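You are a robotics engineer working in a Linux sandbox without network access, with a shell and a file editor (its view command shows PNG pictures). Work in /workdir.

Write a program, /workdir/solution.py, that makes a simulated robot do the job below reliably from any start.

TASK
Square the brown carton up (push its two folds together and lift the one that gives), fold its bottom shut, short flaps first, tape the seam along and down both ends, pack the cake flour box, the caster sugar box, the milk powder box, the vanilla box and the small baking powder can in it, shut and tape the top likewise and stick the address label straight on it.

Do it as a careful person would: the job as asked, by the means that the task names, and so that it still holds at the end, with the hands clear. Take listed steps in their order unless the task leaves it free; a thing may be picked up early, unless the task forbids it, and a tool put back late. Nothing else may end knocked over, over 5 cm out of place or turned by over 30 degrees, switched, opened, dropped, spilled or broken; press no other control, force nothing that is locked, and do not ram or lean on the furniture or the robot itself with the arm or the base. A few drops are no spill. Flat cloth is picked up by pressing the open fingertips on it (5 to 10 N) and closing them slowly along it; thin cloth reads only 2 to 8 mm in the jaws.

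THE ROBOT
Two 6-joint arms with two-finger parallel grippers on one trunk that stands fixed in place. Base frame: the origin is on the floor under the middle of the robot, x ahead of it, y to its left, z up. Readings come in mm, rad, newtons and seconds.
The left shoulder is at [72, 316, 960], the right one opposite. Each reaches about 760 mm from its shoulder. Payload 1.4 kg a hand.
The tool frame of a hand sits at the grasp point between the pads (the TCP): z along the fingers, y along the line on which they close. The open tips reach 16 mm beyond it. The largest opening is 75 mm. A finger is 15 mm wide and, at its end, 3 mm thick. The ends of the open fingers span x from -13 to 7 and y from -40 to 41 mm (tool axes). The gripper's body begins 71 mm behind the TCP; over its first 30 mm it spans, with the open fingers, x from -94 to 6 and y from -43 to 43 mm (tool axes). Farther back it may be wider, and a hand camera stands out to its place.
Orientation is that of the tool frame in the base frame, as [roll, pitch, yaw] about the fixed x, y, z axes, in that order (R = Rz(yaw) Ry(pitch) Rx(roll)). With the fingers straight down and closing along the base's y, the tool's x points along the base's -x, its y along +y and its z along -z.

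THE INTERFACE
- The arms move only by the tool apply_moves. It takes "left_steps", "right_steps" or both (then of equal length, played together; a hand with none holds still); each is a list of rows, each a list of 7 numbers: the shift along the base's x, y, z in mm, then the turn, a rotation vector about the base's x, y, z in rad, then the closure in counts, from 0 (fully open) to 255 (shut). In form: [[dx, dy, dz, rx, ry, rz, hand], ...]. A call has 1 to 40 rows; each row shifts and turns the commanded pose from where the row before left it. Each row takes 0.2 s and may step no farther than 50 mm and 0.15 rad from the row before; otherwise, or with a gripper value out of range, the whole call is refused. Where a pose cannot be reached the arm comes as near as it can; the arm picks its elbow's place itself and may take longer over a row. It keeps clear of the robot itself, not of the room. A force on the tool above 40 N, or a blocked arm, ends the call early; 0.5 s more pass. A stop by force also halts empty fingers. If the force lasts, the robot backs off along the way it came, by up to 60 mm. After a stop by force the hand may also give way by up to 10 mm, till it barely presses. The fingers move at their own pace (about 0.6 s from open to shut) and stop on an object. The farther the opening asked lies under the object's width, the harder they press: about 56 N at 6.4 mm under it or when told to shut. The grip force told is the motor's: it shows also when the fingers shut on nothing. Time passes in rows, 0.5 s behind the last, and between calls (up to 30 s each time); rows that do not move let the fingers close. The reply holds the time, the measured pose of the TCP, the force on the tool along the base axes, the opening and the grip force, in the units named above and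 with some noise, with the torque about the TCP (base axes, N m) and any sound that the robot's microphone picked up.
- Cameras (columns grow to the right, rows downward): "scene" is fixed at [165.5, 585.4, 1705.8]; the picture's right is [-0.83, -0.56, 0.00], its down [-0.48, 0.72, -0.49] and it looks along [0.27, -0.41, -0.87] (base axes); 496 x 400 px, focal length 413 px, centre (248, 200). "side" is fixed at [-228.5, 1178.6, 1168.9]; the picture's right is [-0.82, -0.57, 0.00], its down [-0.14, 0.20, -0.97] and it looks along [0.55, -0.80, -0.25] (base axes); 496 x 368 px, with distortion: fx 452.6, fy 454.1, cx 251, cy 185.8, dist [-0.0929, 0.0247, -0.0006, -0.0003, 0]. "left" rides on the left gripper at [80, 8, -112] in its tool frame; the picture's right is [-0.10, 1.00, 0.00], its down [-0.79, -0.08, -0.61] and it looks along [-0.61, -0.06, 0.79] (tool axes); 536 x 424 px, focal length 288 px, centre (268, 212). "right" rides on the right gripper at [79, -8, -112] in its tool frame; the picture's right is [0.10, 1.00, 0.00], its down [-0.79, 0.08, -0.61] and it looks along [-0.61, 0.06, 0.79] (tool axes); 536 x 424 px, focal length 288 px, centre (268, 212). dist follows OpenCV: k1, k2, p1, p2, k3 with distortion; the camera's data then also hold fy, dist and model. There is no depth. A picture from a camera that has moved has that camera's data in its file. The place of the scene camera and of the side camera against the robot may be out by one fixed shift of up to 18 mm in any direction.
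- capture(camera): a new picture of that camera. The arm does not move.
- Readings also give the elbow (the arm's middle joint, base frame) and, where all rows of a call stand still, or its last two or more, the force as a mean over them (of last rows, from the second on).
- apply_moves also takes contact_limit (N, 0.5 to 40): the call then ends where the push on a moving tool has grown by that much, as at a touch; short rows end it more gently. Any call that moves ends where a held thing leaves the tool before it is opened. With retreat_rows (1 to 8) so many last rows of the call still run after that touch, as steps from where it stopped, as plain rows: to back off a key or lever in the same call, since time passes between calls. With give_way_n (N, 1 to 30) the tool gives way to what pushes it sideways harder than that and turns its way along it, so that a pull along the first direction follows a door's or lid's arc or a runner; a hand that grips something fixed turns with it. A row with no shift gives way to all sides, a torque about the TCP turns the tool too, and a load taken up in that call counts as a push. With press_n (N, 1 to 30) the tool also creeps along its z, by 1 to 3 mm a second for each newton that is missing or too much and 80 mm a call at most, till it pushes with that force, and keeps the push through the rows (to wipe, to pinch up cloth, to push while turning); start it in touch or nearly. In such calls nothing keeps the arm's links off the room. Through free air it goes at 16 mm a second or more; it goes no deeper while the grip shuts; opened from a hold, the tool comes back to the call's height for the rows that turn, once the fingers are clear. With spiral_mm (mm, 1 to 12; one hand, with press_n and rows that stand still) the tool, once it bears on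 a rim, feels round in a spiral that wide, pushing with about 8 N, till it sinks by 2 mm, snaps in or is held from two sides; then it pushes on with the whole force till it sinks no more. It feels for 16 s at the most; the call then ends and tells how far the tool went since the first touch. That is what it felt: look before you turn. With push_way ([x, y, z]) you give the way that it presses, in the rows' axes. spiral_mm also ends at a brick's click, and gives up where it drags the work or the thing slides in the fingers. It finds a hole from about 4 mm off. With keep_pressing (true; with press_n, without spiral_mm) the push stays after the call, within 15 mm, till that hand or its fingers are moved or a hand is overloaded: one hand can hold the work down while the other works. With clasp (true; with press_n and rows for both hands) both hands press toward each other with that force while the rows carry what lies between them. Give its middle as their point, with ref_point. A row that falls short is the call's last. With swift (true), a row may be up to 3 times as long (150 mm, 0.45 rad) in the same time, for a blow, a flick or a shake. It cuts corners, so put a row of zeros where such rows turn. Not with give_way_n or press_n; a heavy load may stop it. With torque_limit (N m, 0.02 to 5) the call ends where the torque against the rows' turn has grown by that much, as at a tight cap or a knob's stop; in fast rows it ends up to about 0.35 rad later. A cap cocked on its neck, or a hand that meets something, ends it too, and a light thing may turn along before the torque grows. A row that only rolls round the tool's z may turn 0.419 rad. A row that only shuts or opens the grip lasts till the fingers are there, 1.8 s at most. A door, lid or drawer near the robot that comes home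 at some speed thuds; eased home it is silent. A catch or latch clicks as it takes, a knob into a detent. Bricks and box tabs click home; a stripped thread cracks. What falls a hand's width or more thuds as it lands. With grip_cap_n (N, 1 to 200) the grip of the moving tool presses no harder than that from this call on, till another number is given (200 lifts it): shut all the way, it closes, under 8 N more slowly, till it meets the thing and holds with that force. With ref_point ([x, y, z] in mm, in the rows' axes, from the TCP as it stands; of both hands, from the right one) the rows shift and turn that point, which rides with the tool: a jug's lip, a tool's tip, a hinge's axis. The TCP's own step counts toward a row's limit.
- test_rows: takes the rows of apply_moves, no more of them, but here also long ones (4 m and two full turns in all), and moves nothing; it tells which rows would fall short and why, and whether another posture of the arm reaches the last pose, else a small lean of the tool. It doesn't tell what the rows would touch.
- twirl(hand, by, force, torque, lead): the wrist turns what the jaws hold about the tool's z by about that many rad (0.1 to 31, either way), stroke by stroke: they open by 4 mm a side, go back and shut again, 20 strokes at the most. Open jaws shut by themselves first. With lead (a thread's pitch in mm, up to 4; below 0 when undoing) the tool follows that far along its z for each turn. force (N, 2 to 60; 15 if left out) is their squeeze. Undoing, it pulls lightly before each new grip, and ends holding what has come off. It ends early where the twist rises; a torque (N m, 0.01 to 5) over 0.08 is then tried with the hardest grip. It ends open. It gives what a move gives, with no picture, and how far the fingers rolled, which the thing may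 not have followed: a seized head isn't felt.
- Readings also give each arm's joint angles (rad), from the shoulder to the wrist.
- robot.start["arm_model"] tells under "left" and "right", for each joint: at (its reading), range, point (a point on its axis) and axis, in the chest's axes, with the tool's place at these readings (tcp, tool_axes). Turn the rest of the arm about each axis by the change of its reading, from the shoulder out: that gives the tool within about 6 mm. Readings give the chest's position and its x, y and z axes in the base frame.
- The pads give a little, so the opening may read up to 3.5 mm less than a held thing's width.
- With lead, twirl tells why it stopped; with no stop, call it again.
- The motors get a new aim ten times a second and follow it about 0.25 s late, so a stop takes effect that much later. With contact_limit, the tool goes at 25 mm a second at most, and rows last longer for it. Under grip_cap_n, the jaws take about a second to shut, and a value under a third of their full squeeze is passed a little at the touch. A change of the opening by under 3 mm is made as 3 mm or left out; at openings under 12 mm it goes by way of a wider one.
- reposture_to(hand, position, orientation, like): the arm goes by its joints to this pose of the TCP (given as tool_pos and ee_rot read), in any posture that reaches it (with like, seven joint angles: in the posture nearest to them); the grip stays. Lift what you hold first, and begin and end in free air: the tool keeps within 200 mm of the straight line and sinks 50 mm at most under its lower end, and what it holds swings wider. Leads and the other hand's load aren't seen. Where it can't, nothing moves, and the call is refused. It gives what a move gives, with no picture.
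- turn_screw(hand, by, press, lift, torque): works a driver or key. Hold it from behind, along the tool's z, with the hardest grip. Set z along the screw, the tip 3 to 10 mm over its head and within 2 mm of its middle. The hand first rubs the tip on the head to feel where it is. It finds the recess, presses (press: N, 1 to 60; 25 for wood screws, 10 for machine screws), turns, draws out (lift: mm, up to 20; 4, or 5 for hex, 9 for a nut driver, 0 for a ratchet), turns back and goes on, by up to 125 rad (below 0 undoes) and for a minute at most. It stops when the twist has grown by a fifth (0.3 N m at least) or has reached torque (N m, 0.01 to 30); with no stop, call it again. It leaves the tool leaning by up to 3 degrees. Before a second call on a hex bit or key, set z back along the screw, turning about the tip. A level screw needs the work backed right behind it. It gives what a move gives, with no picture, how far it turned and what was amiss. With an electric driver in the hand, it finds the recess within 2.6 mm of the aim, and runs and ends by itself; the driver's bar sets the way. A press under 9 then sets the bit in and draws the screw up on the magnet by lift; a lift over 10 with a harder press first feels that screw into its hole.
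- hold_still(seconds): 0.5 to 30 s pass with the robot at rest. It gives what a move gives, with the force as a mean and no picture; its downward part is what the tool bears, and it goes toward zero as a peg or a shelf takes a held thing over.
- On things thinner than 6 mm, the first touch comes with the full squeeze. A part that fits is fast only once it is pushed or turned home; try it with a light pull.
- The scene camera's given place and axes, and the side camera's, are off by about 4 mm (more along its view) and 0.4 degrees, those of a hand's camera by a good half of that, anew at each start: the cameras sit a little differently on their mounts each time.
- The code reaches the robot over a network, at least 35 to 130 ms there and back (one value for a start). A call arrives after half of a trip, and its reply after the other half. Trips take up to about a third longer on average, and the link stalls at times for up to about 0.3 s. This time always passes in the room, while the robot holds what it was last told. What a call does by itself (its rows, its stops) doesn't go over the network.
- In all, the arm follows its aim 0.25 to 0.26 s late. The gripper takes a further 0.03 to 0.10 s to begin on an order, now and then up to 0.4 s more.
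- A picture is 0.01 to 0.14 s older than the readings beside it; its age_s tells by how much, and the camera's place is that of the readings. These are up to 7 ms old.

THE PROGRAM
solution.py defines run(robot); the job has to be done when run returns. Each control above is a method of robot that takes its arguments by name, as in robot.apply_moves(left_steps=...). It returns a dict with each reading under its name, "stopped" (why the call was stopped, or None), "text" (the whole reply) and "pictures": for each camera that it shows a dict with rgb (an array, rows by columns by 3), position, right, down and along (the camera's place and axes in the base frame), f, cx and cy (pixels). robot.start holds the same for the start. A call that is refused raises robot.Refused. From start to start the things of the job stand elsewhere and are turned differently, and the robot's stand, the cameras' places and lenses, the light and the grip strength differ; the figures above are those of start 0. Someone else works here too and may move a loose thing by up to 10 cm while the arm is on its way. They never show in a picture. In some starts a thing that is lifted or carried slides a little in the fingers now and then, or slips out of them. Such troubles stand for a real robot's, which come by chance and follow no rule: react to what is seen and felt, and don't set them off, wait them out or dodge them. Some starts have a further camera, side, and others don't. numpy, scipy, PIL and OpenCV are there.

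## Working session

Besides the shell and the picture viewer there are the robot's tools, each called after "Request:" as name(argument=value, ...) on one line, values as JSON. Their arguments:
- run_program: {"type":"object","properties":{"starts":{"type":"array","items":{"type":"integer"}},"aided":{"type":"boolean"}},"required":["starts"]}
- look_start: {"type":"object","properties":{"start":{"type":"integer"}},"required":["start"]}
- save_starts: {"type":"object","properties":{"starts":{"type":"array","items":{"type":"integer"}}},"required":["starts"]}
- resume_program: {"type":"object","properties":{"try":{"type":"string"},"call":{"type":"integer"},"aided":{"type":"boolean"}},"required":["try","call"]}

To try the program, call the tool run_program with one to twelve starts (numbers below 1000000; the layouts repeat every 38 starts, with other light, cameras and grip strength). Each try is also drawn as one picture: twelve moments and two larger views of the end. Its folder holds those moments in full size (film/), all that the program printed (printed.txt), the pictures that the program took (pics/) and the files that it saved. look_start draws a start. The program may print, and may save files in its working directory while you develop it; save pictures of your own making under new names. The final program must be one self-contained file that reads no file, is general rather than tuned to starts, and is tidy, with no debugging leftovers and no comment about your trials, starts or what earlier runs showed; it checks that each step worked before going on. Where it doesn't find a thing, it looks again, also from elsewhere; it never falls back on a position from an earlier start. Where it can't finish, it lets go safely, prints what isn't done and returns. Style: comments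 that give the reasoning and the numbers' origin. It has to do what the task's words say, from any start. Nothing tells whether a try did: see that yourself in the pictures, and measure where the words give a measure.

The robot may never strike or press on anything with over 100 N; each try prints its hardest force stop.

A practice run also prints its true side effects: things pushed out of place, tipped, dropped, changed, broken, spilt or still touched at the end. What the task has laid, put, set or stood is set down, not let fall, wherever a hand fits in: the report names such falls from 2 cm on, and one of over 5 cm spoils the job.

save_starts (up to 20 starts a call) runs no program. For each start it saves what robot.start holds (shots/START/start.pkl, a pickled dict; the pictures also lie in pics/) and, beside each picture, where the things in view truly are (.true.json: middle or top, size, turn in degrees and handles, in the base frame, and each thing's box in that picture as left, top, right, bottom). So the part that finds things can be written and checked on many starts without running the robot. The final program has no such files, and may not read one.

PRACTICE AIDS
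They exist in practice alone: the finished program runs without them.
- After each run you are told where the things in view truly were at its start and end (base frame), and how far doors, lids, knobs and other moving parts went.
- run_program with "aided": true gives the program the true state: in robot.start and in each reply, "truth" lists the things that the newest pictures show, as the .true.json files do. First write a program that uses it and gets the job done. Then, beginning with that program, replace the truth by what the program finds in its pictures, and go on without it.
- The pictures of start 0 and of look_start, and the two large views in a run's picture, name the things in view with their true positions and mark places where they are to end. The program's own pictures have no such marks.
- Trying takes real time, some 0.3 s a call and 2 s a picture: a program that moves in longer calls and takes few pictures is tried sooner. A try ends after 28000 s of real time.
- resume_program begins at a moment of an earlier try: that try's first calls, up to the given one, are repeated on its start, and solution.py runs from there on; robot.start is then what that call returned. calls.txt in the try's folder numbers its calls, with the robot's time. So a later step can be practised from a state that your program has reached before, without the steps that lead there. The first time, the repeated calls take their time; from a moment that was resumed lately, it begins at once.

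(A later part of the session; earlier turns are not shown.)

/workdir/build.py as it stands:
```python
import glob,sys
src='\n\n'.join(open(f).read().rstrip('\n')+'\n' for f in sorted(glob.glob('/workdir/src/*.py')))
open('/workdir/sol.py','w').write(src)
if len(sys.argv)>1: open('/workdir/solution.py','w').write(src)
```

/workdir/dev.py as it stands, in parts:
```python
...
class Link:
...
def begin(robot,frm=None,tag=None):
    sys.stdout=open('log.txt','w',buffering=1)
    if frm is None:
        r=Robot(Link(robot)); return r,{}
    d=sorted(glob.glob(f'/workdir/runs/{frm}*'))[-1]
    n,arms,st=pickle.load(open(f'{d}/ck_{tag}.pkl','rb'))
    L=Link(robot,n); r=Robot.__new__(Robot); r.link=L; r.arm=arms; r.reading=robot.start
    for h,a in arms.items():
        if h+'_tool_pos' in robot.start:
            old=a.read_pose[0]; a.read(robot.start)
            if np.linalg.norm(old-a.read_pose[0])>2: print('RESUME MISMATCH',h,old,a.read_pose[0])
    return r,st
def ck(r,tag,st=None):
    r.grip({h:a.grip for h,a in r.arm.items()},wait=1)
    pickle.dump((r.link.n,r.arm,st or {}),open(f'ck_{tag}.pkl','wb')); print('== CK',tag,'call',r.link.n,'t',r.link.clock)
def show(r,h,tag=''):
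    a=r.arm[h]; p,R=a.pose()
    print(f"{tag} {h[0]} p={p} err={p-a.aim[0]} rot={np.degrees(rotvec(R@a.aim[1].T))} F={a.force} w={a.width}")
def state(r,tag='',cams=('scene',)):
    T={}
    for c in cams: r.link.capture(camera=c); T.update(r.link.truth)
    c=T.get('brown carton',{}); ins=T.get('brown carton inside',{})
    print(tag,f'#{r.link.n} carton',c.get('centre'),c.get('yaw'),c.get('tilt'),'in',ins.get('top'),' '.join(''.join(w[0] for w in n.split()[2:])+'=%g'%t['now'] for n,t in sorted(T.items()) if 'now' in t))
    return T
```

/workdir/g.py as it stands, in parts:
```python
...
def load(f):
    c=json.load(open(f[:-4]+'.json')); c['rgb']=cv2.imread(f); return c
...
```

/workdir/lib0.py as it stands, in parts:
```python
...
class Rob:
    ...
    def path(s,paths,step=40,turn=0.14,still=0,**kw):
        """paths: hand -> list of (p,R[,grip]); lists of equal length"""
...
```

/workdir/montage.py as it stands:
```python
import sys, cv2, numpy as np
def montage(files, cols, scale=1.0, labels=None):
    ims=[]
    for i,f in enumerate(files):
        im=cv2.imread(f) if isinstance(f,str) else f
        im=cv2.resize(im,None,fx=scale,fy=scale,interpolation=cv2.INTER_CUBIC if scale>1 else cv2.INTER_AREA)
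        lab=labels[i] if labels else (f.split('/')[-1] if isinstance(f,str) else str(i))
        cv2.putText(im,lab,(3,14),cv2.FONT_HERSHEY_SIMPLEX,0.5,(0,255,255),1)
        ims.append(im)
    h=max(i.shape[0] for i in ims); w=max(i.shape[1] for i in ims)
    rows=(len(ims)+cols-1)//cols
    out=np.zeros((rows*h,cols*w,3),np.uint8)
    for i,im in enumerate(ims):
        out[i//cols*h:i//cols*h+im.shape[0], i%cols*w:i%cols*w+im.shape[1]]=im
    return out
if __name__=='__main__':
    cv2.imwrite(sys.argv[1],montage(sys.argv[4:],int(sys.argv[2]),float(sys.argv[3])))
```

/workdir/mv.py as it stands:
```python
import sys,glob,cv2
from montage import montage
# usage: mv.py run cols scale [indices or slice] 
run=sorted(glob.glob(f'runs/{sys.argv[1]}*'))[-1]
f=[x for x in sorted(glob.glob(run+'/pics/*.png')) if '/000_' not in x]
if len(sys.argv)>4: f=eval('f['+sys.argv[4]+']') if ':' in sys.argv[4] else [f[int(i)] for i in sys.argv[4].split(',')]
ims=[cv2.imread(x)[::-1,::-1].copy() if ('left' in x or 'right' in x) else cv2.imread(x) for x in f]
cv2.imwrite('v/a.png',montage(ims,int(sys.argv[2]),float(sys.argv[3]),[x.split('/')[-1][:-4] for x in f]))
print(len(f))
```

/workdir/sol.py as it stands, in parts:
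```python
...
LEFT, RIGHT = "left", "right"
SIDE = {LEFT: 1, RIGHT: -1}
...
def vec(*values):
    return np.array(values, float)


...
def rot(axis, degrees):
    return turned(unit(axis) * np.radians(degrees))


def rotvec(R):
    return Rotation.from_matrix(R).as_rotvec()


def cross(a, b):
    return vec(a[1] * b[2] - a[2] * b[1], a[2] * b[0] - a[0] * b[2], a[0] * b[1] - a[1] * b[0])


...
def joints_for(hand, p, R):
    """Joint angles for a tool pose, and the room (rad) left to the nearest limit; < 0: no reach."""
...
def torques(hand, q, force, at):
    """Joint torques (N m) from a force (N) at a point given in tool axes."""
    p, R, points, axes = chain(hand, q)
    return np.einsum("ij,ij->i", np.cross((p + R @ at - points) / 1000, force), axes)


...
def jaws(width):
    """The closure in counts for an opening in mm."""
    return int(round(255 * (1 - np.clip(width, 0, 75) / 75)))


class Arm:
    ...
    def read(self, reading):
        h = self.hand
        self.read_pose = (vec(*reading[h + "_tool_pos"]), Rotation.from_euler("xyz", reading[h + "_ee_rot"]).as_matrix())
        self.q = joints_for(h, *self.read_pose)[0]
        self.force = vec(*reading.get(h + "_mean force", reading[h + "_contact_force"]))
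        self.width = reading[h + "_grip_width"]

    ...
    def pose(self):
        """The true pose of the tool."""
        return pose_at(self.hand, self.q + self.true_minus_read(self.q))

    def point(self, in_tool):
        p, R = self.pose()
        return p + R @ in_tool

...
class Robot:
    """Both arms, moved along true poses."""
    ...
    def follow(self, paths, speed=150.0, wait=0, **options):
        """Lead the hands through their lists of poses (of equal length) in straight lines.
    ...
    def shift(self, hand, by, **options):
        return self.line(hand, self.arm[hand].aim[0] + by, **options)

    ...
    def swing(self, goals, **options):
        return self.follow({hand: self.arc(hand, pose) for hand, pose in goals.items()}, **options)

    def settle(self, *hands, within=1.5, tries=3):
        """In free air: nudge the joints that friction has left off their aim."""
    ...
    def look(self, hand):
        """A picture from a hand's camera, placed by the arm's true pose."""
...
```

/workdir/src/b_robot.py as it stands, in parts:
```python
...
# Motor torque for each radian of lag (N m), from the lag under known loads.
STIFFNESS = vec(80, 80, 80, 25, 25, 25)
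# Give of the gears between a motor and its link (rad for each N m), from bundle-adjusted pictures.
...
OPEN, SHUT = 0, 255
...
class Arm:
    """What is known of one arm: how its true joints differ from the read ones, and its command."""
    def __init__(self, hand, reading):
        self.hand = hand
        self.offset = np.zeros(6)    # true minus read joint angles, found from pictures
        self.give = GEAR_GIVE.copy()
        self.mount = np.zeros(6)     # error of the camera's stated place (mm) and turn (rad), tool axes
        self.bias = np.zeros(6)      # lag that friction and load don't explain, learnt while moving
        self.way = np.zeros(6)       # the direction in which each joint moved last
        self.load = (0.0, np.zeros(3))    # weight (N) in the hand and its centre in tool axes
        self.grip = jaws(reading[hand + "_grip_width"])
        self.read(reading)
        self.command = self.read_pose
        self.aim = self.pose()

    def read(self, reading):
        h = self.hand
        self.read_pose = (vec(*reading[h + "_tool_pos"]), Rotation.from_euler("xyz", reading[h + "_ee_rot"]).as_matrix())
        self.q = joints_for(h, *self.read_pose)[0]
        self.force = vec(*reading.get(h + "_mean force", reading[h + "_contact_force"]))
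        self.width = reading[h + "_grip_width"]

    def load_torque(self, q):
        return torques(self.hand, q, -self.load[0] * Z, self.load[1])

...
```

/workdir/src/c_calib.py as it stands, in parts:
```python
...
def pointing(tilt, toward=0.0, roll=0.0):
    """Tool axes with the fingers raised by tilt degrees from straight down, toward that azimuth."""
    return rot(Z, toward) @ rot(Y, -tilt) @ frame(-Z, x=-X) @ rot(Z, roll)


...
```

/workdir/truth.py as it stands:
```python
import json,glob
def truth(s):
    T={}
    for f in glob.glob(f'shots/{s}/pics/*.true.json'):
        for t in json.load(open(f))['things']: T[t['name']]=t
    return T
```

View /workdir/v/a.png

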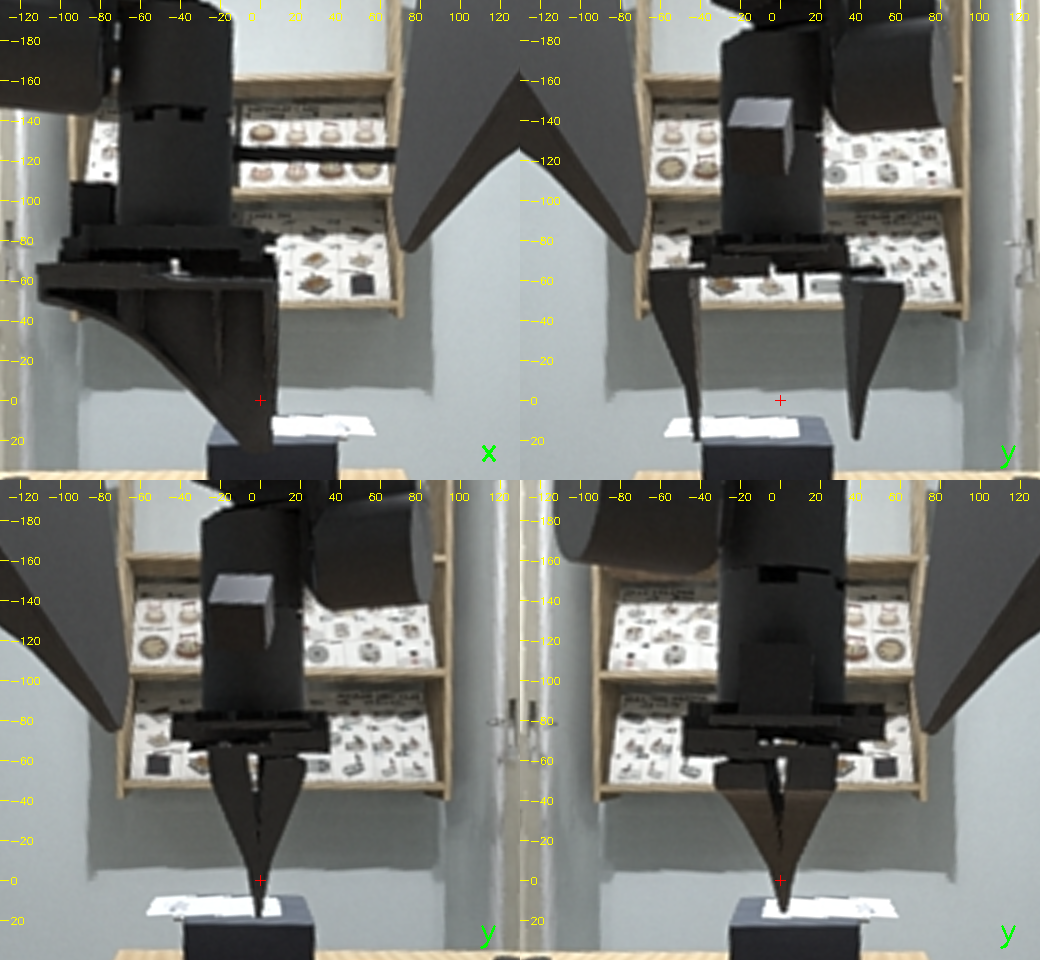

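View /workdir/start0/pics/000_scene.png

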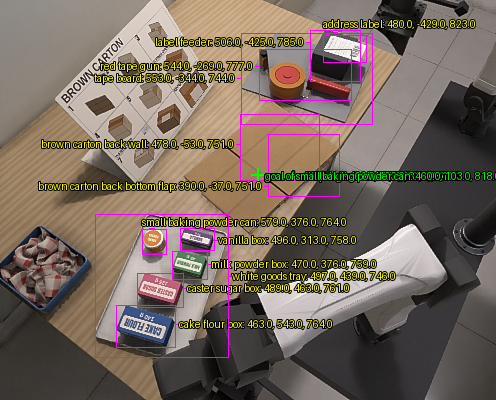

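```bash
cd /workdir
python3 - <<'E'
from truth import *
for n,t in truth(36).items(): print(n,{k:v for k,v in t.items() if k not in('name','box')})
E
ls shots/36/pics; cat runs/009_start36/calls.txt | sed -n 20,30p
```

```text
brown carton {'centre': [423.0, 95.0, 742.0], 'size': [220.0, 101.0, 4.0], 'yaw': -88.0, 'tilt': 0, 'foot_top_z': [740.0, 743.0]}
cake flour box {'centre': [457.0, 333.0, 764.0], 'size': [110.0, 55.0, 40.0], 'yaw': -170.0, 'tilt': 0, 'foot_top_z': [744.0, 784.0]}
brown carton inside {'top': [379.0, 94.0, 818.0], 'size': [208.0, 138.0], 'yaw': -88.0}
caster sugar box {'centre': [442.0, 417.0, 761.0], 'size': [90.0, 50.0, 35.0], 'yaw': -170.0, 'tilt': 0, 'foot_top_z': [744.0, 779.0]}
milk powder box {'centre': [472.0, 500.0, 759.0], 'size': [70.0, 45.0, 30.0], 'yaw': -170.0, 'tilt': 0, 'foot_top_z': [744.0, 774.0]}
vanilla box {'centre': [455.0, 566.0, 758.0], 'size': [75.0, 30.0, 28.0], 'yaw': -170.0, 'tilt': 0, 'foot_top_z': [744.0, 772.0]}
small baking powder can {'centre': [365.0, 514.0, 764.0], 'size': [50.0, 50.0, 40.0], 'yaw': -170.0, 'tilt': 0, 'foot_top_z': [744.0, 784.0]}
address label {'centre': [393.0, -417.0, 823.0], 'size': [76.0, 114.0, 0.0], 'yaw': -88.0, 'tilt': 0, 'foot_top_z': [822.0, 824.0]}
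brown carton back bottom flap {'centre': [338.0, -57.0, 751.0], 'handles': [[310.0, -94.0, 751.0]], 'moves': 'turns', 'axis': [0.03, -1.0, 0.0], 'pivot': [377.0, -56.0, 751.0], 'now': 0.0, 'shut_open': [90.0, 0.0]}
brown carton front bottom flap {'centre': [334.0, 92.0, 742.0], 'handles': [[304.0, 127.0, 742.0]], 'moves': 'turns', 'axis': [-0.03, 1.0, 0.0], 'pivot': [373.0, 93.0, 742.0], 'now': 0.0, 'shut_open': [90.0, 0.0]}
brown carton left bottom flap {'centre': [337.0, 128.0, 748.0], 'handles': [[308.0, 103.0, 749.0]], 'moves': 'turns', 'axis': [0.03, -1.0, 0.03], 'pivot': [376.0, 129.0, 748.0], 'now': 0.0, 'shut_open': [90.0, 0.0]}
brown carton back wall {'centre': [427.0, -55.0, 751.0], 'moves': 'turns', 'axis': [-1.0, -0.03, 0.0], 'pivot': [430.0, -165.0, 749.0], 'now': 178.0, 'shut_open': [90.0, 0.0]}
brown carton left wall {'centre': [422.0, 130.0, 748.0], 'moves': 'turns', 'axis': [-1.0, -0.03, 0.0], 'pivot': [424.0, 55.0, 749.0], 'now': 2.0, 'shut_open': [90.0, 0.0]}
brown carton back top flap {'centre': [516.0, -53.0, 751.0], 'handles': [[546.0, -52.0, 751.0]], 'moves': 'turns', 'axis': [-0.03, 1.0, 0.0], 'pivot': [478.0, -54.0, 751.0], 'now': 0.0, 'shut_open': [90.0, 0.0]}
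brown carton front top flap {'centre': [512.0, 97.0, 742.0], 'handles': [[542.0, 98.0, 742.0]], 'moves': 'turns', 'axis': [0.03, -1.0, 0.0], 'pivot': [474.0, 96.0, 742.0], 'now': 0.0, 'shut_open': [90.0, 0.0]}
brown carton left top flap {'centre': [507.0, 132.0, 748.0], 'handles': [[537.0, 133.0, 748.0]], 'moves': 'turns', 'axis': [-0.03, 1.0, -0.03], 'pivot': [469.0, 131.0, 748.0], 'now': 0.0, 'shut_open': [90.0, 0.0]}
000_left.json
000_left.png
000_left.true.json
000_right.json
000_right.png
000_right.true.json
000_scene.json
000_scene.png
000_scene.true.json
000_side.json
000_side.png
000_side.true.json
20 27.3 s capture
21 27.4 s capture
22 29.8 s apply_moves
23 29.8 s capture
24 29.9 s capture
25 42.3 s apply_moves
26 46.5 s apply_moves
27 48.5 s apply_moves
28 49.4 s apply_moves
29 49.5 s capture
30 53.8 s apply_moves
```

Request:
look_start(start=36)

```text
clock: 0.0
left_tool_pos: [166.7, 536.0, 1000.5]
left_ee_rot: [3.128, -0.003, -3.133]
left_contact_force: [0.3, -0.6, 0.0]
left_torque: [0.02, -0.03, 0.0]
left_grip_width: 75.1
left_grip_force: 0.0
left_joint angles: [-0.997, 0.024, 0.0, 1.721, 1.388, 1.581, -0.988]
left_elbow: [74.0, 322.1, 1224.0]
right_tool_pos: [267.9, 41.9, 964.7]
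right_ee_rot: [3.136, 0.004, -3.123]
right_contact_force: [-0.3, 0.2, 0.8]
right_torque: [-0.01, 0.01, 0.01]
right_grip_width: 75.1
right_grip_force: 0.0
right_joint angles: [0.937, 0.62, 0.0, 1.072, 1.443, 1.571, 0.918]
right_elbow: [163.0, -159.9, 1175.1]
chest position: [-0.2, 0.1, 960.0]
chest axes: [[1.0, 0.0, 0.0], [0.0, 1.0, 0.0], [0.0, 0.0, 1.0]]
pictures: runs/010_start36/pics/000_scene.png, runs/010_start36/pics/000_right.png, runs/010_start36/pics/000_left.png, runs/010_start36/pics/000_side.png
```

View /workdir/runs/010_start36/pics/000_scene.png

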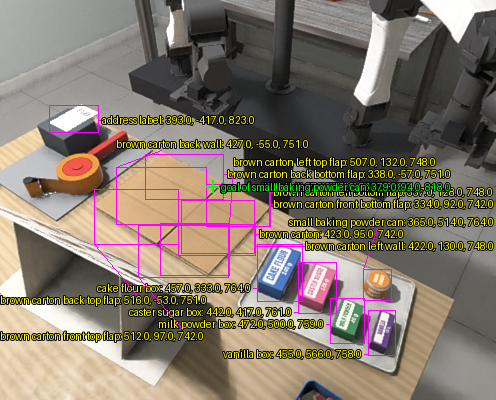

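View /workdir/runs/010_start36/pics/000_side.png

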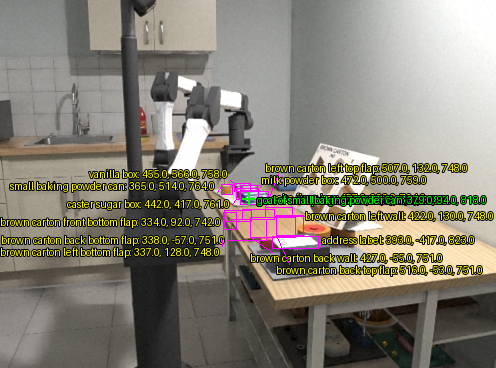

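```bash
cd /workdir; cat > solution.py <<'E'
import sys; sys.path.insert(0,'/workdir')
from dev import *
def run(robot):
    r,st=begin(robot,'009','cal')
    T=state(r,'start')
    c=T['brown carton']; u=rot(Z,c['yaw']+90)@X; v=cross(Z,u); C=vec(*c['centre'][:2],740)
    A=C+110*v; B=C-110*v; Cc=C-260*v
    w=40
    R={h:rot(u,-s*35)@pointing(25,c['yaw']+90,0) for h,s in SIDE.items()}
    tip={h:vec(5,s*(w/2+1.5),16) for h,s in SIDE.items()}
    def at(h,p): return (p-R[h]@tip[h],R[h])
    for h in SIDE: r.arm[h].grip=jaws(w)
    r.swing({LEFT:at(LEFT,A+10*v+90*Z),RIGHT:at(RIGHT,Cc-10*v+90*Z)})
    r.follow({LEFT:[at(LEFT,A+10*v+12*Z)],RIGHT:[at(RIGHT,Cc-10*v+12*Z)]},speed=80,wait=1); r.settle(*SIDE)
    r.follow({LEFT:[at(LEFT,A+10*v+3*Z)],RIGHT:[at(RIGHT,Cc-10*v+3*Z)]},speed=30,wait=1)
    def sh(t):
        for h in SIDE: show(r,h,t); print('      tip',r.arm[h].point(tip[h]))
    sh('down'); r.look(LEFT); r.look(RIGHT)
    r.follow({LEFT:[at(LEFT,A-10*v+3*Z)],RIGHT:[at(RIGHT,Cc+10*v+3*Z)]},speed=30,wait=1)
    sh('push'); state(r,'push')
    last=0
    for th in (8,20,45,70,90):
        r.follow({RIGHT:[at(RIGHT,B+3*Z+140*(-v*np.cos(np.radians(t))+Z*np.sin(np.radians(t)))) for t in np.linspace(last,th,4)[1:]]},speed=60,wait=1); last=th
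        sh('th%d'%th); state(r,'th%d'%th)
    r.look(LEFT); r.look(RIGHT)
    ck(r,'sq',dict(st,A=A,B=B,u=u,v=v,R=R,tip=tip))
    r.shift(RIGHT,-50*v+30*Z,wait=2); state(r,'released')
    r.link.hold_still(seconds=5); state(r,'5s')
E
echo
```

```text
(no output)
```

Request:
resume_program(try="009_start36", call=25, aided=true)

```text
start 36: the program ran to its end; ended at 68 s after 26 calls; force stops 0; side effects: kit carton is still touched; picture: runs/011_start36/film.png
truly, at the start (base frame, mm): brown carton middle [423.0, 95.0, 742.0], turned -88.0 degrees; cake flour box middle [457.0, 333.0, 764.0], turned -170.0 degrees; brown carton inside top [379.0, 94.0, 818.0], turned -88.0 degrees; caster sugar box middle [442.0, 417.0, 761.0], turned -170.0 degrees; milk powder box middle [472.0, 500.0, 759.0], turned -170.0 degrees; vanilla box middle [455.0, 566.0, 758.0], turned -170.0 degrees; small baking powder can middle [365.0, 514.0, 764.0], turned -170.0 degrees; address label middle [393.0, -417.0, 823.0], turned -88.0 degrees; brown carton back bottom flap middle [338.0, -57.0, 751.0], turned to 0.0 degrees (shut 90.0, open 0.0); brown carton front bottom flap middle [334.0, 92.0, 742.0], turned to 0.0 degrees (shut 90.0, open 0.0); brown carton left bottom flap middle [337.0, 128.0, 748.0], turned to 0.0 degrees (shut 90.0, open 0.0); brown carton back wall middle [427.0, -55.0, 751.0], turned to 178.0 degrees (shut 90.0, open 0.0); brown carton left wall middle [422.0, 130.0, 748.0], turned to 2.0 degrees (shut 90.0, open 0.0); brown carton back top flap middle [516.0, -53.0, 751.0], turned to 0.0 degrees (shut 90.0, open 0.0); brown carton front top flap middle [512.0, 97.0, 742.0], turned to 0.0 degrees (shut 90.0, open 0.0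); brown carton left top flap middle [507.0, 132.0, 748.0], turned to 0.0 degrees (shut 90.0, open 0.0)
truly, at the end (base frame, mm): brown carton middle [422.0, 95.0, 745.0], turned -88.0 degrees; cake flour box middle [457.0, 333.0, 764.0], turned -170.0 degrees; brown carton inside top [377.0, 91.0, 822.0], turned -88.0 degrees; caster sugar box middle [442.0, 417.0, 761.0], turned -170.0 degrees; milk powder box middle [472.0, 500.0, 759.0], turned -170.0 degrees; vanilla box middle [455.0, 566.0, 758.0], turned -170.0 degrees; small baking powder can middle [365.0, 514.0, 764.0], turned -170.0 degrees; address label middle [393.0, -417.0, 823.0], turned -88.0 degrees; brown carton left wall middle [420.0, 129.0, 752.0], turned to 2.0 degrees (shut 90.0, open 0.0); brown carton left top flap middle [505.0, 133.0, 752.0], turned to 0.0 degrees (shut 90.0, open 0.0); brown carton left bottom flap middle [335.0, 126.0, 752.0], turned to 0.0 degrees (shut 90.0, open 0.0); brown carton front top flap middle [510.0, 98.0, 745.0], turned to 0.0 degrees (shut 90.0, open 0.0); brown carton front bottom flap middle [333.0, 91.0, 745.0], turned to 0.0 degrees (shut 90.0, open 0.0); brown carton back wall middle [428.0, -55.0, 750.0], turned to 178.0 degrees (shut 90.0, open 0.0); brown carton back top flap middle [516.0, -52.0, 750.0], turned to 0.0 degrees (shut 90.0, open 0.0); brown carton back bottom flap middle [339.0, -59.0, 750.0], turned to 0.0 degrees (shut 90.0, open 0.0)
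truly, parts that move: brown carton back bottom flap turns from 90 (shut) to 0 (open) degrees: 0 at the start, 0 to 0 on the way, 0 at the end; brown carton front bottom flap turns from 90 (shut) to 0 (open) degrees: 0 at the start, 0 to 0 on the way, 0 at the end; brown carton left bottom flap turns from 90 (shut) to 0 (open) degrees: 0 at the start, 0 to 0 on the way, 0 at the end; brown carton back wall turns from 90 (shut) to 0 (open) degrees: 178 at the start, 178 to 178 on the way, 178 at the end; brown carton left wall turns from 90 (shut) to 0 (open) degrees: 2 at the start, 2 to 2 on the way, 2 at the end; brown carton back top flap turns from 90 (shut) to 0 (open) degrees: 0 at the start, 0 to 0 on the way, 0 at the end; brown carton front top flap turns from 90 (shut) to 0 (open) degrees: 0 at the start, 0 to 0 on the way, 0 at the end; brown carton left top flap turns from 90 (shut) to 0 (open) degrees: 0 at the start, 0 to 0 on the way, 0 at the end
```

```bash
cd /workdir; cat runs/011*/log.txt; ls runs/011*/ runs/011*/film runs/011*/pics | head -70; head -3 runs/011*/calls.txt; tail -3 runs/011*/calls.txt
```

```text
start #26 carton [423.0, 95.0, 742.0] -88.0 0 in [379.0, 94.0, 818.0] bbf=0 fbf=0 lbf=0 lw=2
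down l p=[417.4 206.7 770.5] err=[ 0.5 -0.1  1.5] rot=[ 0.1 -0.2  0.3] F=[-2.7 -0.8  1.6] w=40.0
      tip [419.4 214.9 744.5]
down r p=[ 436.2 -166.6  776. ] err=[6.3 0.3 7.1] rot=[ 0.3 -2.   0.1] F=[-3.2  0.5  6.6] w=39.7
      tip [ 439.6 -174.4  750.2]
push l p=[418.  192.2 769.6] err=[0.4 5.4 0.7] rot=[ 0.5 -0.2  0.6] F=[0.  2.5 1.9] w=40.2
      tip [419.9 200.6 743.7]
push r p=[ 435.  -151.1  771.5] err=[ 5.8 -4.2  2.6] rot=[-0.2 -1.  -0.6] F=[-3.6 -3.   5.3] w=40.0
      tip [ 437.9 -159.2  745.7]
push #34 carton [423.0, 98.0, 746.0] -88.0 2 in [378.0, 94.0, 822.0] btf=0 bw=178 ftf=0 lbf=0 ltf=0 lw=2 rw=2
th8 l p=[417.7 190.5 769.6] err=[0.1 3.7 0.7] rot=[ 0.5 -0.1  0.5] F=[0.1 1.7 2.3] w=40.0
      tip [419.6 198.9 743.7]
th8 r p=[ 429.2 -146.9  782. ] err=[ 0.  -1.4 -6.4] rot=[-0.3  0.6 -0.4] F=[-0.5  0.2 -3.1] w=40.0
      tip [ 431.4 -155.   756.1]
th8 #36 carton [422.0, 96.0, 746.0] -88.0 2 in [378.0, 92.0, 822.0] btf=0 bw=178 ftf=0 lbf=0 ltf=0 lw=2 rw=2
th20 l p=[417.6 190.4 769.5] err=[0.  3.6 0.6] rot=[0.5 0.  0.5] F=[0.2 1.3 1.9] w=40.0
      tip [419.4 198.8 743.6]
th20 r p=[ 429.1 -140.1  811.8] err=[ 0.2 -1.7 -5. ] rot=[-0.3  0.6 -0.3] F=[-0.3 -0.8 -2.4] w=40.0
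      tip [ 431.3 -148.3  785.9]
th20 #38 carton [422.0, 96.0, 746.0] -88.0 2 in [378.0, 92.0, 822.0] bbf=0 btf=0 bw=178 ftf=0 lbf=0 ltf=0 lw=2 rw=2
th45 l p=[417.4 190.3 769.3] err=[-0.2  3.5  0.4] rot=[0.5 0.  0.5] F=[0.4 1.1 2.5] w=40.0
      tip [419.2 198.7 743.4]
th45 r p=[ 428.4 -107.9  862.5] err=[ 0.7 -2.  -5.4] rot=[-0.4  0.6  0.1] F=[-0.4  0.  -2.8] w=40.0
      tip [ 430.7 -116.1  836.6]
th45 #40 carton [422.0, 95.0, 745.0] -88.0 2 in [378.0, 91.0, 822.0] btf=0 bw=178 fbf=0 ftf=0 lbf=0 ltf=0 lw=2 rw=2
th70 l p=[417.2 190.1 769.2] err=[-0.4  3.3  0.3] rot=[0.5 0.1 0.5] F=[0.5 0.8 2.1] w=40.0
      tip [419.  198.5 743.4]
th70 r p=[424.9 -55.8 892.7] err=[-1.1 -1.  -7.8] rot=[-0.8  0.6 -0.1] F=[-1.3 -0.8 -1.5] w=40.0
      tip [427.1 -64.2 866.8]
th70 #42 carton [422.0, 95.0, 745.0] -88.0 2 in [378.0, 91.0, 822.0] btf=0 bw=178 fbf=0 ftf=0 lbf=0 ltf=0 lw=2 rw=2
th90 l p=[416.9 190.  768.8] err=[-0.7  3.2 -0.1] rot=[0.5 0.1 0.5] F=[0.1 0.  1.9] w=40.0
      tip [418.7 198.4 743. ]
th90 r p=[425.1  -7.4 909. ] err=[ 0.8 -0.4  0. ] rot=[-0.4 -0.3 -0.2] F=[-4.2 -3.2 -0.7] w=40.0
      tip [427.8 -15.5 883.1]
th90 #44 carton [422.0, 95.0, 745.0] -88.0 2 in [378.0, 91.0, 822.0] btf=0 bw=178 fbf=0 ftf=0 lbf=0 ltf=0 lw=2 rw=2
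== CK sq call 47 t 61.4
released #49 carton [422.0, 95.0, 745.0] -88.0 2 in [377.0, 91.0, 822.0] bbf=0 btf=0 bw=178 fbf=0 ftf=0 lbf=0 ltf=0 lw=2
5s #51 carton [422.0, 95.0, 745.0] -88.0 2 in [377.0, 91.0, 822.0] bbf=0 btf=0 bw=178 fbf=0 ftf=0 lbf=0 ltf=0 lw=2
runs/011_start36/:
calls.txt
ck_sq.pkl
film
film.png
log.txt
pics
printed.txt
solution.py

runs/011_start36/film:
00_0s.png
01_11s.png
02_18s.png
03_42s.png
04_42s.png
05_52s.png
06_53s.png
07_56s.png
08_59s.png
09_63s.png
10_68s.png
11_68s.png

runs/011_start36/pics:
032_scene.json
032_scene.png
038_left.json
038_left.png
039_right.json
039_right.png
041_scene.json
041_scene.png
043_scene.json
043_scene.png
045_scene.json
045_scene.png
047_scene.json
047_scene.png
049_scene.json
049_scene.png
051_scene.json
051_scene.png
052_left.json
052_left.png
053_right.json
053_right.png
056_scene.json
056_scene.png
059_scene.json
059_scene.png
1 5.0 s apply_moves
2 5.1 s capture
3 5.1 s capture
49 62.8 s capture
50 68.4 s hold_still
51 68.5 s capture
```

```bash
cd /workdir; python3 mv.py 011 2 1.0 1,2,3,4; python3 -c "
import cv2;print(cv2.imread('runs/011_start36/film/05_52s.png').shape)"
```

```text
4
(400, 640, 3)
```

View /workdir/v/a.png

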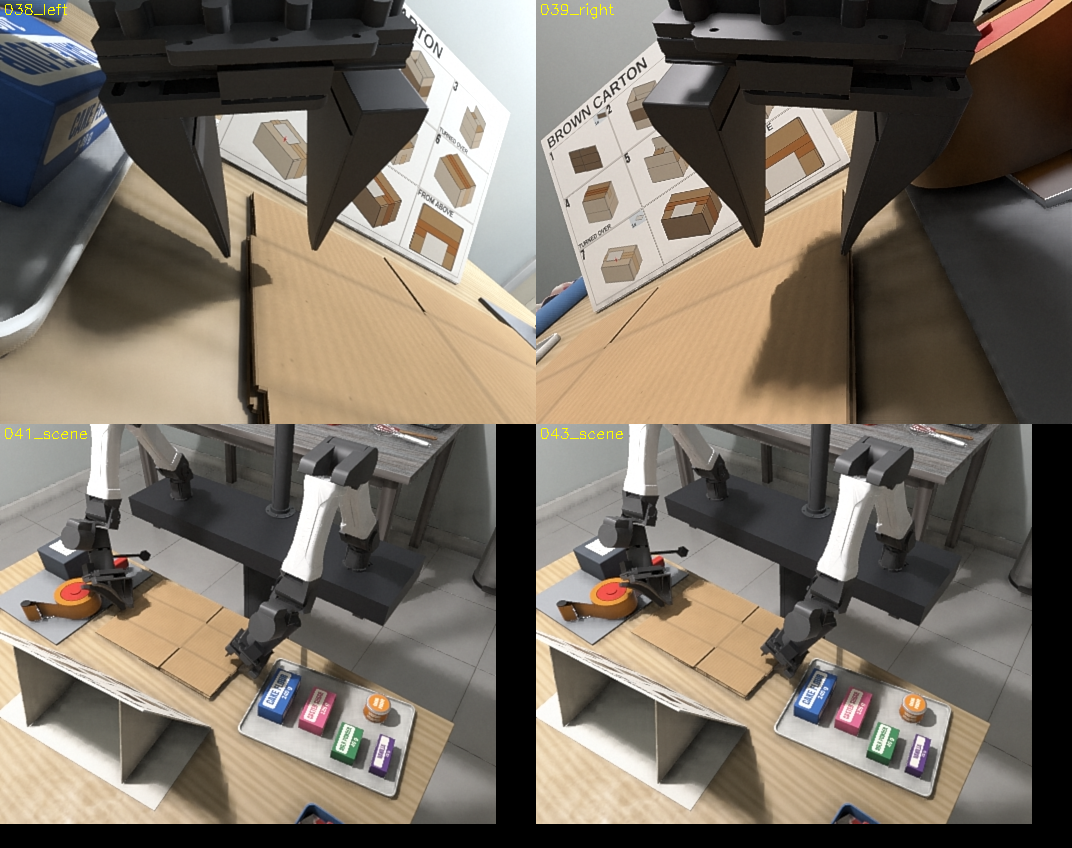

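View /workdir/runs/011_start36/film/05_52s.png

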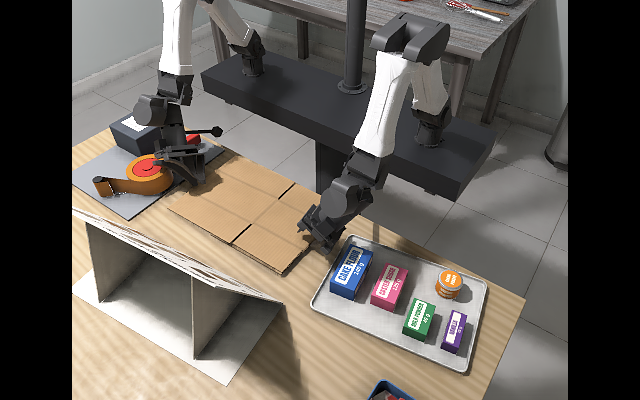

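```bash
cd /workdir
python3 - <<'E'
import re
s=open('dev.py').read()
s+='''
_look=Robot.look
def look(self,hand,*a,**k):
    v=_look(self,hand,*a,**k); v.truth=dict(getattr(self.link,'truth',{})); v.tool=self.arm[hand].pose(); v.n=getattr(self.link,'n',0)
    pickle.dump(v,open(f'view_{v.n:04d}.pkl','wb')); return v
Robot.look=look
'''
open('dev.py','w').write(s)
s=open('solution.py').read()
s=s.replace("A=C+110*v; B=C-110*v; Cc=C-260*v","C=C-30*u; A=C+110*v; B=C-110*v; Cc=C-260*v").replace("rot(u,-s*35)@pointing(25,","rot(u,-s*30)@pointing(33,")
open('solution.py','w').write(s)
E
```

```text
(no output)
```

Request:
resume_program(try="009_start36", call=25, aided=true)

```text
start 36: the program ran to its end; ended at 70 s after 28 calls; force stops 0; side effects: kit carton right is still touched; kit carton left is still touched; picture: runs/012_start36/film.png
truly, at the start (base frame, mm): brown carton middle [423.0, 95.0, 742.0], turned -88.0 degrees; cake flour box middle [457.0, 333.0, 764.0], turned -170.0 degrees; brown carton inside top [379.0, 94.0, 818.0], turned -88.0 degrees; caster sugar box middle [442.0, 417.0, 761.0], turned -170.0 degrees; milk powder box middle [472.0, 500.0, 759.0], turned -170.0 degrees; vanilla box middle [455.0, 566.0, 758.0], turned -170.0 degrees; small baking powder can middle [365.0, 514.0, 764.0], turned -170.0 degrees; address label middle [393.0, -417.0, 823.0], turned -88.0 degrees; brown carton back bottom flap middle [338.0, -57.0, 751.0], turned to 0.0 degrees (shut 90.0, open 0.0); brown carton front bottom flap middle [334.0, 92.0, 742.0], turned to 0.0 degrees (shut 90.0, open 0.0); brown carton left bottom flap middle [337.0, 128.0, 748.0], turned to 0.0 degrees (shut 90.0, open 0.0); brown carton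 back wall middle [427.0, -55.0, 751.0], turned to 178.0 degrees (shut 90.0, open 0.0); brown carton left wall middle [422.0, 130.0, 748.0], turned to 2.0 degrees (shut 90.0, open 0.0); brown carton back top flap middle [516.0, -53.0, 751.0], turned to 0.0 degrees (shut 90.0, open 0.0); brown carton front top flap middle [512.0, 97.0, 742.0], turned to 0.0 degrees (shut 90.0, open 0.0); brown carton left top flap middle [507.0, 132.0, 748.0], turned to 0.0 degrees (shut 90.0, open 0.0)
truly, at the end (base frame, mm): brown carton middle [443.0, 129.0, 792.0], turned -91.0 degrees; cake flour box middle [457.0, 333.0, 764.0], turned -170.0 degrees; brown carton inside top [399.0, 165.0, 860.0], turned -91.0 degrees; caster sugar box middle [442.0, 417.0, 761.0], turned -170.0 degrees; milk powder box middle [472.0, 500.0, 759.0], turned -170.0 degrees; vanilla box middle [455.0, 566.0, 758.0], turned -170.0 degrees; small baking powder can middle [365.0, 514.0, 764.0], turned -170.0 degrees; address label middle [393.0, -417.0, 823.0], turned -88.0 degrees; brown carton left wall middle [444.0, 163.0, 782.0], turned to 2.0 degrees (shut 90.0, open 0.0); brown carton right wall middle [440.0, -34.0, 880.0], turned to 2.0 degrees (shut 90.0, open 0.0); brown carton left bottom flap middle [359.0, 165.0, 782.0], turned to 0.0 degrees (shut 90.0, open 0.0); brown carton right bottom flap middle [355.0, -32.0, 880.0], turned to -0.0 degrees (shut 90.0, open 0.0); brown carton back wall middle [440.0, 0.0, 869.0], turned to 178.0 degrees (shut 90.0, open 0.0); brown carton front bottom flap middle [354.0, 131.0, 792.0], turned to 0.0 degrees (shut 90.0, open 0.0); brown carton left top flap middle [529.0, 161.0, 782.0], turned to 0.0 degrees (shut 90.0, open 0.0); brown carton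 back bottom flap middle [352.0, 2.0, 869.0], turned to 0.0 degrees (shut 90.0, open 0.0)
truly, parts that move: brown carton back bottom flap turns from 90 (shut) to 0 (open) degrees: 0 at the start, 0 to 0 on the way, 0 at the end; brown carton front bottom flap turns from 90 (shut) to 0 (open) degrees: 0 at the start, 0 to 0 on the way, 0 at the end; brown carton left bottom flap turns from 90 (shut) to 0 (open) degrees: 0 at the start, 0 to 0 on the way, 0 at the end; brown carton back wall turns from 90 (shut) to 0 (open) degrees: 178 at the start, 178 to 178 on the way, 178 at the end; brown carton left wall turns from 90 (shut) to 0 (open) degrees: 2 at the start, 2 to 2 on the way, 2 at the end; brown carton back top flap turns from 90 (shut) to 0 (open) degrees: 0 at the start, 0 to 0 on the way, 0 at the end; brown carton front top flap turns from 90 (shut) to 0 (open) degrees: 0 at the start, 0 to 0 on the way, 0 at the end; brown carton left top flap turns from 90 (shut) to 0 (open) degrees: 0 at the start, 0 to 0 on the way, 0 at the end
```

```bash
cd /workdir; cat runs/012*/log.txt | grep -v '^th.* l p'
```

```text
start #26 carton [423.0, 95.0, 742.0] -88.0 0 in [379.0, 94.0, 818.0] bbf=0 fbf=0 lbf=0 lw=2
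down l p=[388.1 202.7 769.3] err=[ 3.4 -0.5  1.5] rot=[-0.3 -0.6 -0.1] F=[ 0.3 -0.3  2.4] w=40.0
      tip [392.5 213.3 744.5]
down r p=[ 395.5 -165.8  767.5] err=[-2.1 -0.3 -0.2] rot=[0.  0.2 0.1] F=[0.1 1.5 2.5] w=40.0
      tip [ 400.3 -176.2  742.7]
push l p=[387.6 190.4 767.4] err=[ 2.2  7.2 -0.4] rot=[ 1.  -0.   1.3] F=[-3.3  3.8  3.8] w=40.2
      tip [391.5 201.6 742.8]
push r p=[ 400.9 -155.   765.2] err=[ 4.  -9.5 -2.5] rot=[-1.6 -0.  -1.3] F=[-3.2 -2.7  2.3] w=40.2
      tip [ 405.6 -166.2  740.8]
push #36 carton [426.0, 99.0, 742.0] -88.0 0 in [381.0, 97.0, 818.0] bbf=0 bw=178 lbf=0 ltf=0 lw=2 rbf=-0 rtf=-0 rw=2
      tip [392.  201.6 742.9]
th8 r p=[ 398.8 -154.5  780.1] err=[  2.  -10.4  -7.1] rot=[-2.   0.5 -1.4] F=[-0.6 -2.8 -3.2] w=40.2
      tip [ 403.3 -165.9  755.7]
th8 #38 carton [426.0, 99.0, 746.0] -88.0 2 in [381.0, 100.0, 822.0] bw=178 fbf=0 lbf=0 ltf=0 lw=2 rbf=-0 rtf=-0 rw=2
      tip [392.4 202.  742.7]
th20 r p=[ 399.1 -151.5  806.9] err=[  2.6 -14.4  -8.7] rot=[-2.9  0.3 -2. ] F=[-0.2 -3.5 -3.2] w=40.2
      tip [ 403.5 -163.3  782.7]
th20 #40 carton [426.0, 100.0, 754.0] -88.0 6 in [381.0, 107.0, 830.0] bw=178 fbf=0 lbf=0 ltf=0 lw=2 rbf=-0 rtf=-0 rw=2
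      tip [393.3 203.7 742.5]
th45 r p=[ 405.6 -137.1  856.7] err=[ 10.2 -32.5 -10. ] rot=[-6.4 -0.9 -4.4] F=[ 0.1 -8.7 -1.5] w=40.5
      tip [ 409.9 -150.5  833.4]
th45 #42 carton [428.0, 104.0, 768.0] -87.0 14 in [383.0, 121.0, 843.0] bw=178 fbf=0 lbf=0 ltf=0 lw=2 rbf=-0 rtf=-0 rw=2
      tip [394.3 205.8 742. ]
th70 r p=[ 417.1 -119.2  884.6] err=[ 23.4 -65.8 -14.7] rot=[-12.5  -2.8  -8.8] F=[ -1.6 -15.2   1.9] w=41.0
      tip [ 421.  -135.4  863. ]
th70 #44 carton [432.0, 110.0, 778.0] -86.0 19 in [385.0, 131.0, 850.0] bw=178 fbf=0 lbf=0 ltf=0 lw=2 rbf=-0 rtf=-0 rw=2
      tip [404.  223.2 743.1]
th90 r p=[422.5 -94.9 889.3] err=[ 30.5 -89.3 -18.4] rot=[-17.2  -3.7 -11.3] F=[ -0.9 -20.8   3.4] w=41.3
      tip [ 426.  -112.9  869.2]
th90 #46 carton [441.0, 129.0, 779.0] -87.0 20 in [395.0, 153.0, 851.0] bw=178 fbf=0 lbf=0 ltf=0 lw=2 rbf=-0 rtf=-0 rw=2
== CK sq call 49 t 63.2
released #51 carton [443.0, 129.0, 790.0] -90.0 26 in [399.0, 164.0, 859.0] bbf=0 bw=178 fbf=0 ftf=0 lbf=0 ltf=0 lw=2 rw=2
5s #53 carton [443.0, 129.0, 792.0] -91.0 27 in [399.0, 165.0, 860.0] bbf=0 bw=178 fbf=0 ftf=0 lbf=0 ltf=0 lw=2 rw=2
```

```bash
cd /workdir; cat > t1.py <<'E'
from dev import *
n,arms,st=pickle.load(open('runs/012_start36/ck_sq.pkl','rb'))
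for h in SIDE:
    a=arms[h]; qc=joints_for(h,*a.command)[0]; print(h,'force',a.force)
    tau=torques(h,a.q,a.force,st['tip'][h]); d=a.q-qc
    print(np.degrees(d),tau,tau/d)
E
python3 t1.py; python3 mv.py 012 2 1.0 1,2,9,10
```

```text
left force [-6.7 13.1  8.4]
[-2.4 -1.   0.7  0.1  4.9 -1.8] [-4.2 -1.3  1.5  0.5  1.7 -0.5] [100.6  73.2 118.7 415.5  20.2  16.7]
right force [ -0.8 -20.2   2.9]
[-5.5 -1.5  2.1  4.9 15.6 -6.5] [-7.5 -0.4  2.7  2.1  3.3 -1. ] [77.9 13.7 73.1 24.8 12.   9.2]
4
```

View /workdir/v/a.png

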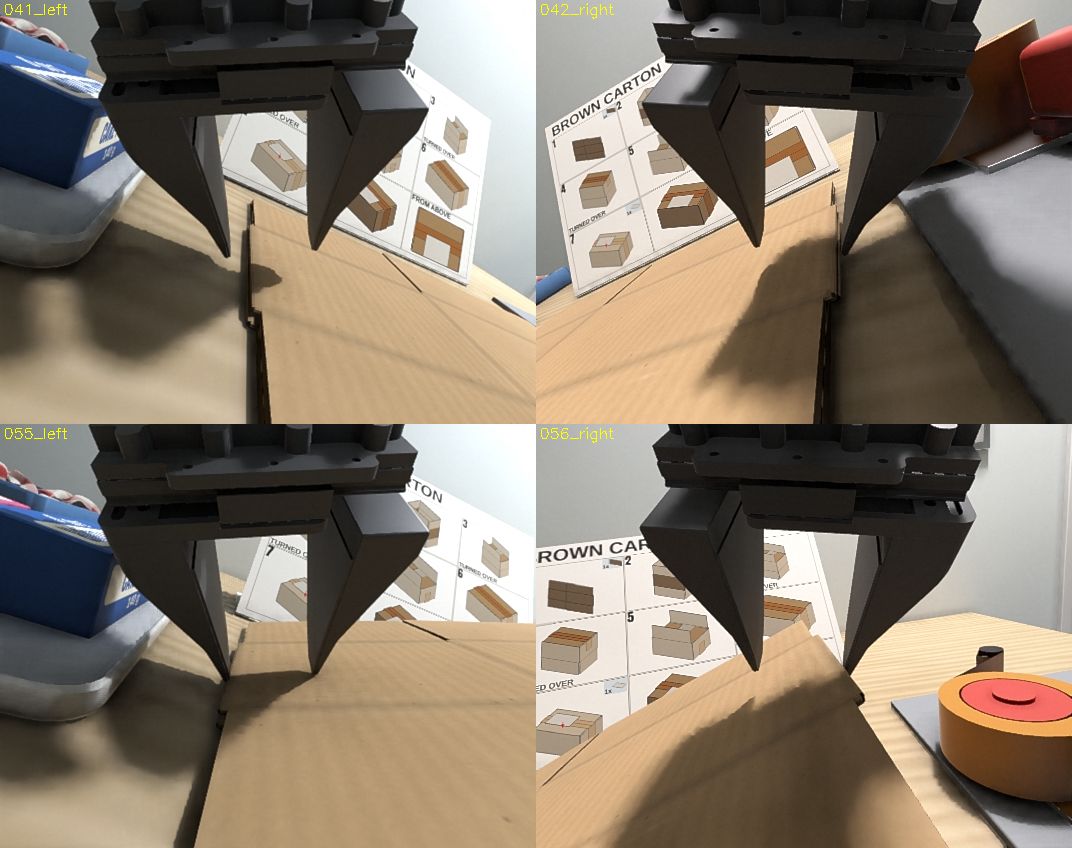

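```bash
cd /workdir; python3 - <<'E'
s=open('src/b_robot.py').read()
s=s.replace("STIFFNESS = vec(80, 80, 80, 25, 25, 25)","STIFFNESS = vec(80, 80, 80, 20, 10, 10)")
s=s.replace("""        self.grip = jaws(reading""","""        self.push = (np.zeros(3), np.zeros(3))    # force (N) that it is to exert, at a point in tool axes
        self.grip = jaws(reading""")
s=s.replace("return torques(self.hand, q, -self.load[0] * Z, self.load[1])","return torques(self.hand, q, -self.load[0] * Z, self.load[1]) - torques(self.hand, q, *self.push)")
s=s.replace("""        self.width = reading""","""        self.twist = vec(*reading[h + "_torque"])
        self.width = reading""")
open('src/b_robot.py','w').write(s)
s=open('dev.py').read()
s=s.replace("    for h,a in arms.items():\n        if h+","    for h,a in arms.items():\n        for k,val in Arm(h,pickle.load(open('/workdir/shots/0/start.pkl','rb'))).__dict__.items(): a.__dict__.setdefault(k,val)\n        if h+")
s+='''
_send=Robot.send
def send(self,rows,**k):
    ok=_send(self,rows,**k)
    with open('lag.pkl','ab') as f:
        for h in rows:
            a=self.arm[h]; pickle.dump((h,a.q,joints_for(h,*a.command)[0],a.force,a.twist),f)
    return ok
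Robot.send=send
'''
open('dev.py','w').write(s)
E
python3 build.py
cat > solution.py <<'E'
import sys; sys.path.insert(0,'/workdir')
from dev import *
def run(robot):
    r,st=begin(robot,'009','cal')
    T=state(r,'start')
    c=T['brown carton']; u=rot(Z,c['yaw']+90)@X; v=cross(Z,u); C=vec(*c['centre'][:2],740)
    C=C-30*u; A=C+110*v; B=C-110*v; Cc=C-260*v
    R={h:rot(u,-s*35)@pointing(33,c['yaw']+90,0) for h,s in SIDE.items()}
    tip={h:vec(7,-s*3,16) for h,s in SIDE.items()}
    def at(h,p): return (p-R[h]@tip[h],R[h])
    def sh(t):
        for h in SIDE: print(t,h[0],'tip',r.arm[h].point(tip[h]),'rot',np.degrees(rotvec(r.arm[h].pose()[1]@R[h].T)),'F',r.arm[h].force)
    for h in SIDE: r.arm[h].grip=SHUT
    r.swing({LEFT:at(LEFT,A+10*v+90*Z),RIGHT:at(RIGHT,Cc-12*v+90*Z)})
    r.follow({LEFT:[at(LEFT,A+10*v+14*Z)],RIGHT:[at(RIGHT,Cc-12*v+14*Z)]},speed=80,wait=1); r.settle(*SIDE)
    r.follow({LEFT:[at(LEFT,A+10*v-5*Z)],RIGHT:[at(RIGHT,Cc-12*v-5*Z)]},speed=30,wait=2)
    sh('touch'); r.look(LEFT); r.look(RIGHT)
    z={h:r.arm[h].point(tip[h])[2]-740 for h in SIDE}
    zl,zr=z[LEFT]+.5,z[RIGHT]+5.3
    r.follow({LEFT:[at(LEFT,A+10*v+zl*Z)],RIGHT:[at(RIGHT,Cc-12*v+zr*Z)]},speed=30,wait=1); r.settle(RIGHT,within=.7)
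    sh('up')
    r.follow({LEFT:[at(LEFT,A+zl*Z)],RIGHT:[at(RIGHT,Cc+zr*Z)]},speed=30,wait=1)
    sh('at'); r.look(LEFT); r.look(RIGHT)
    ck(r,'at',dict(st,A=A,B=B,u=u,v=v,R=R,tip=tip))
    for F in (4,8,12,16,20,24,28,32):
        for h,s in SIDE.items(): r.arm[h].push=(-s*F*v,tip[h])
        r.follow({LEFT:[at(LEFT,A+zl*Z)],RIGHT:[at(RIGHT,Cc+(zr+min(F/2,8))*Z)]},speed=30,wait=3)
        sh('F%d'%F); T=state(r,'F%d'%F)
        if max(t['now'] for n,t in T.items() if n.endswith(('left wall','right wall')))>10: break
    r.look(LEFT); r.look(RIGHT)
E
```

```text
(no output)
```

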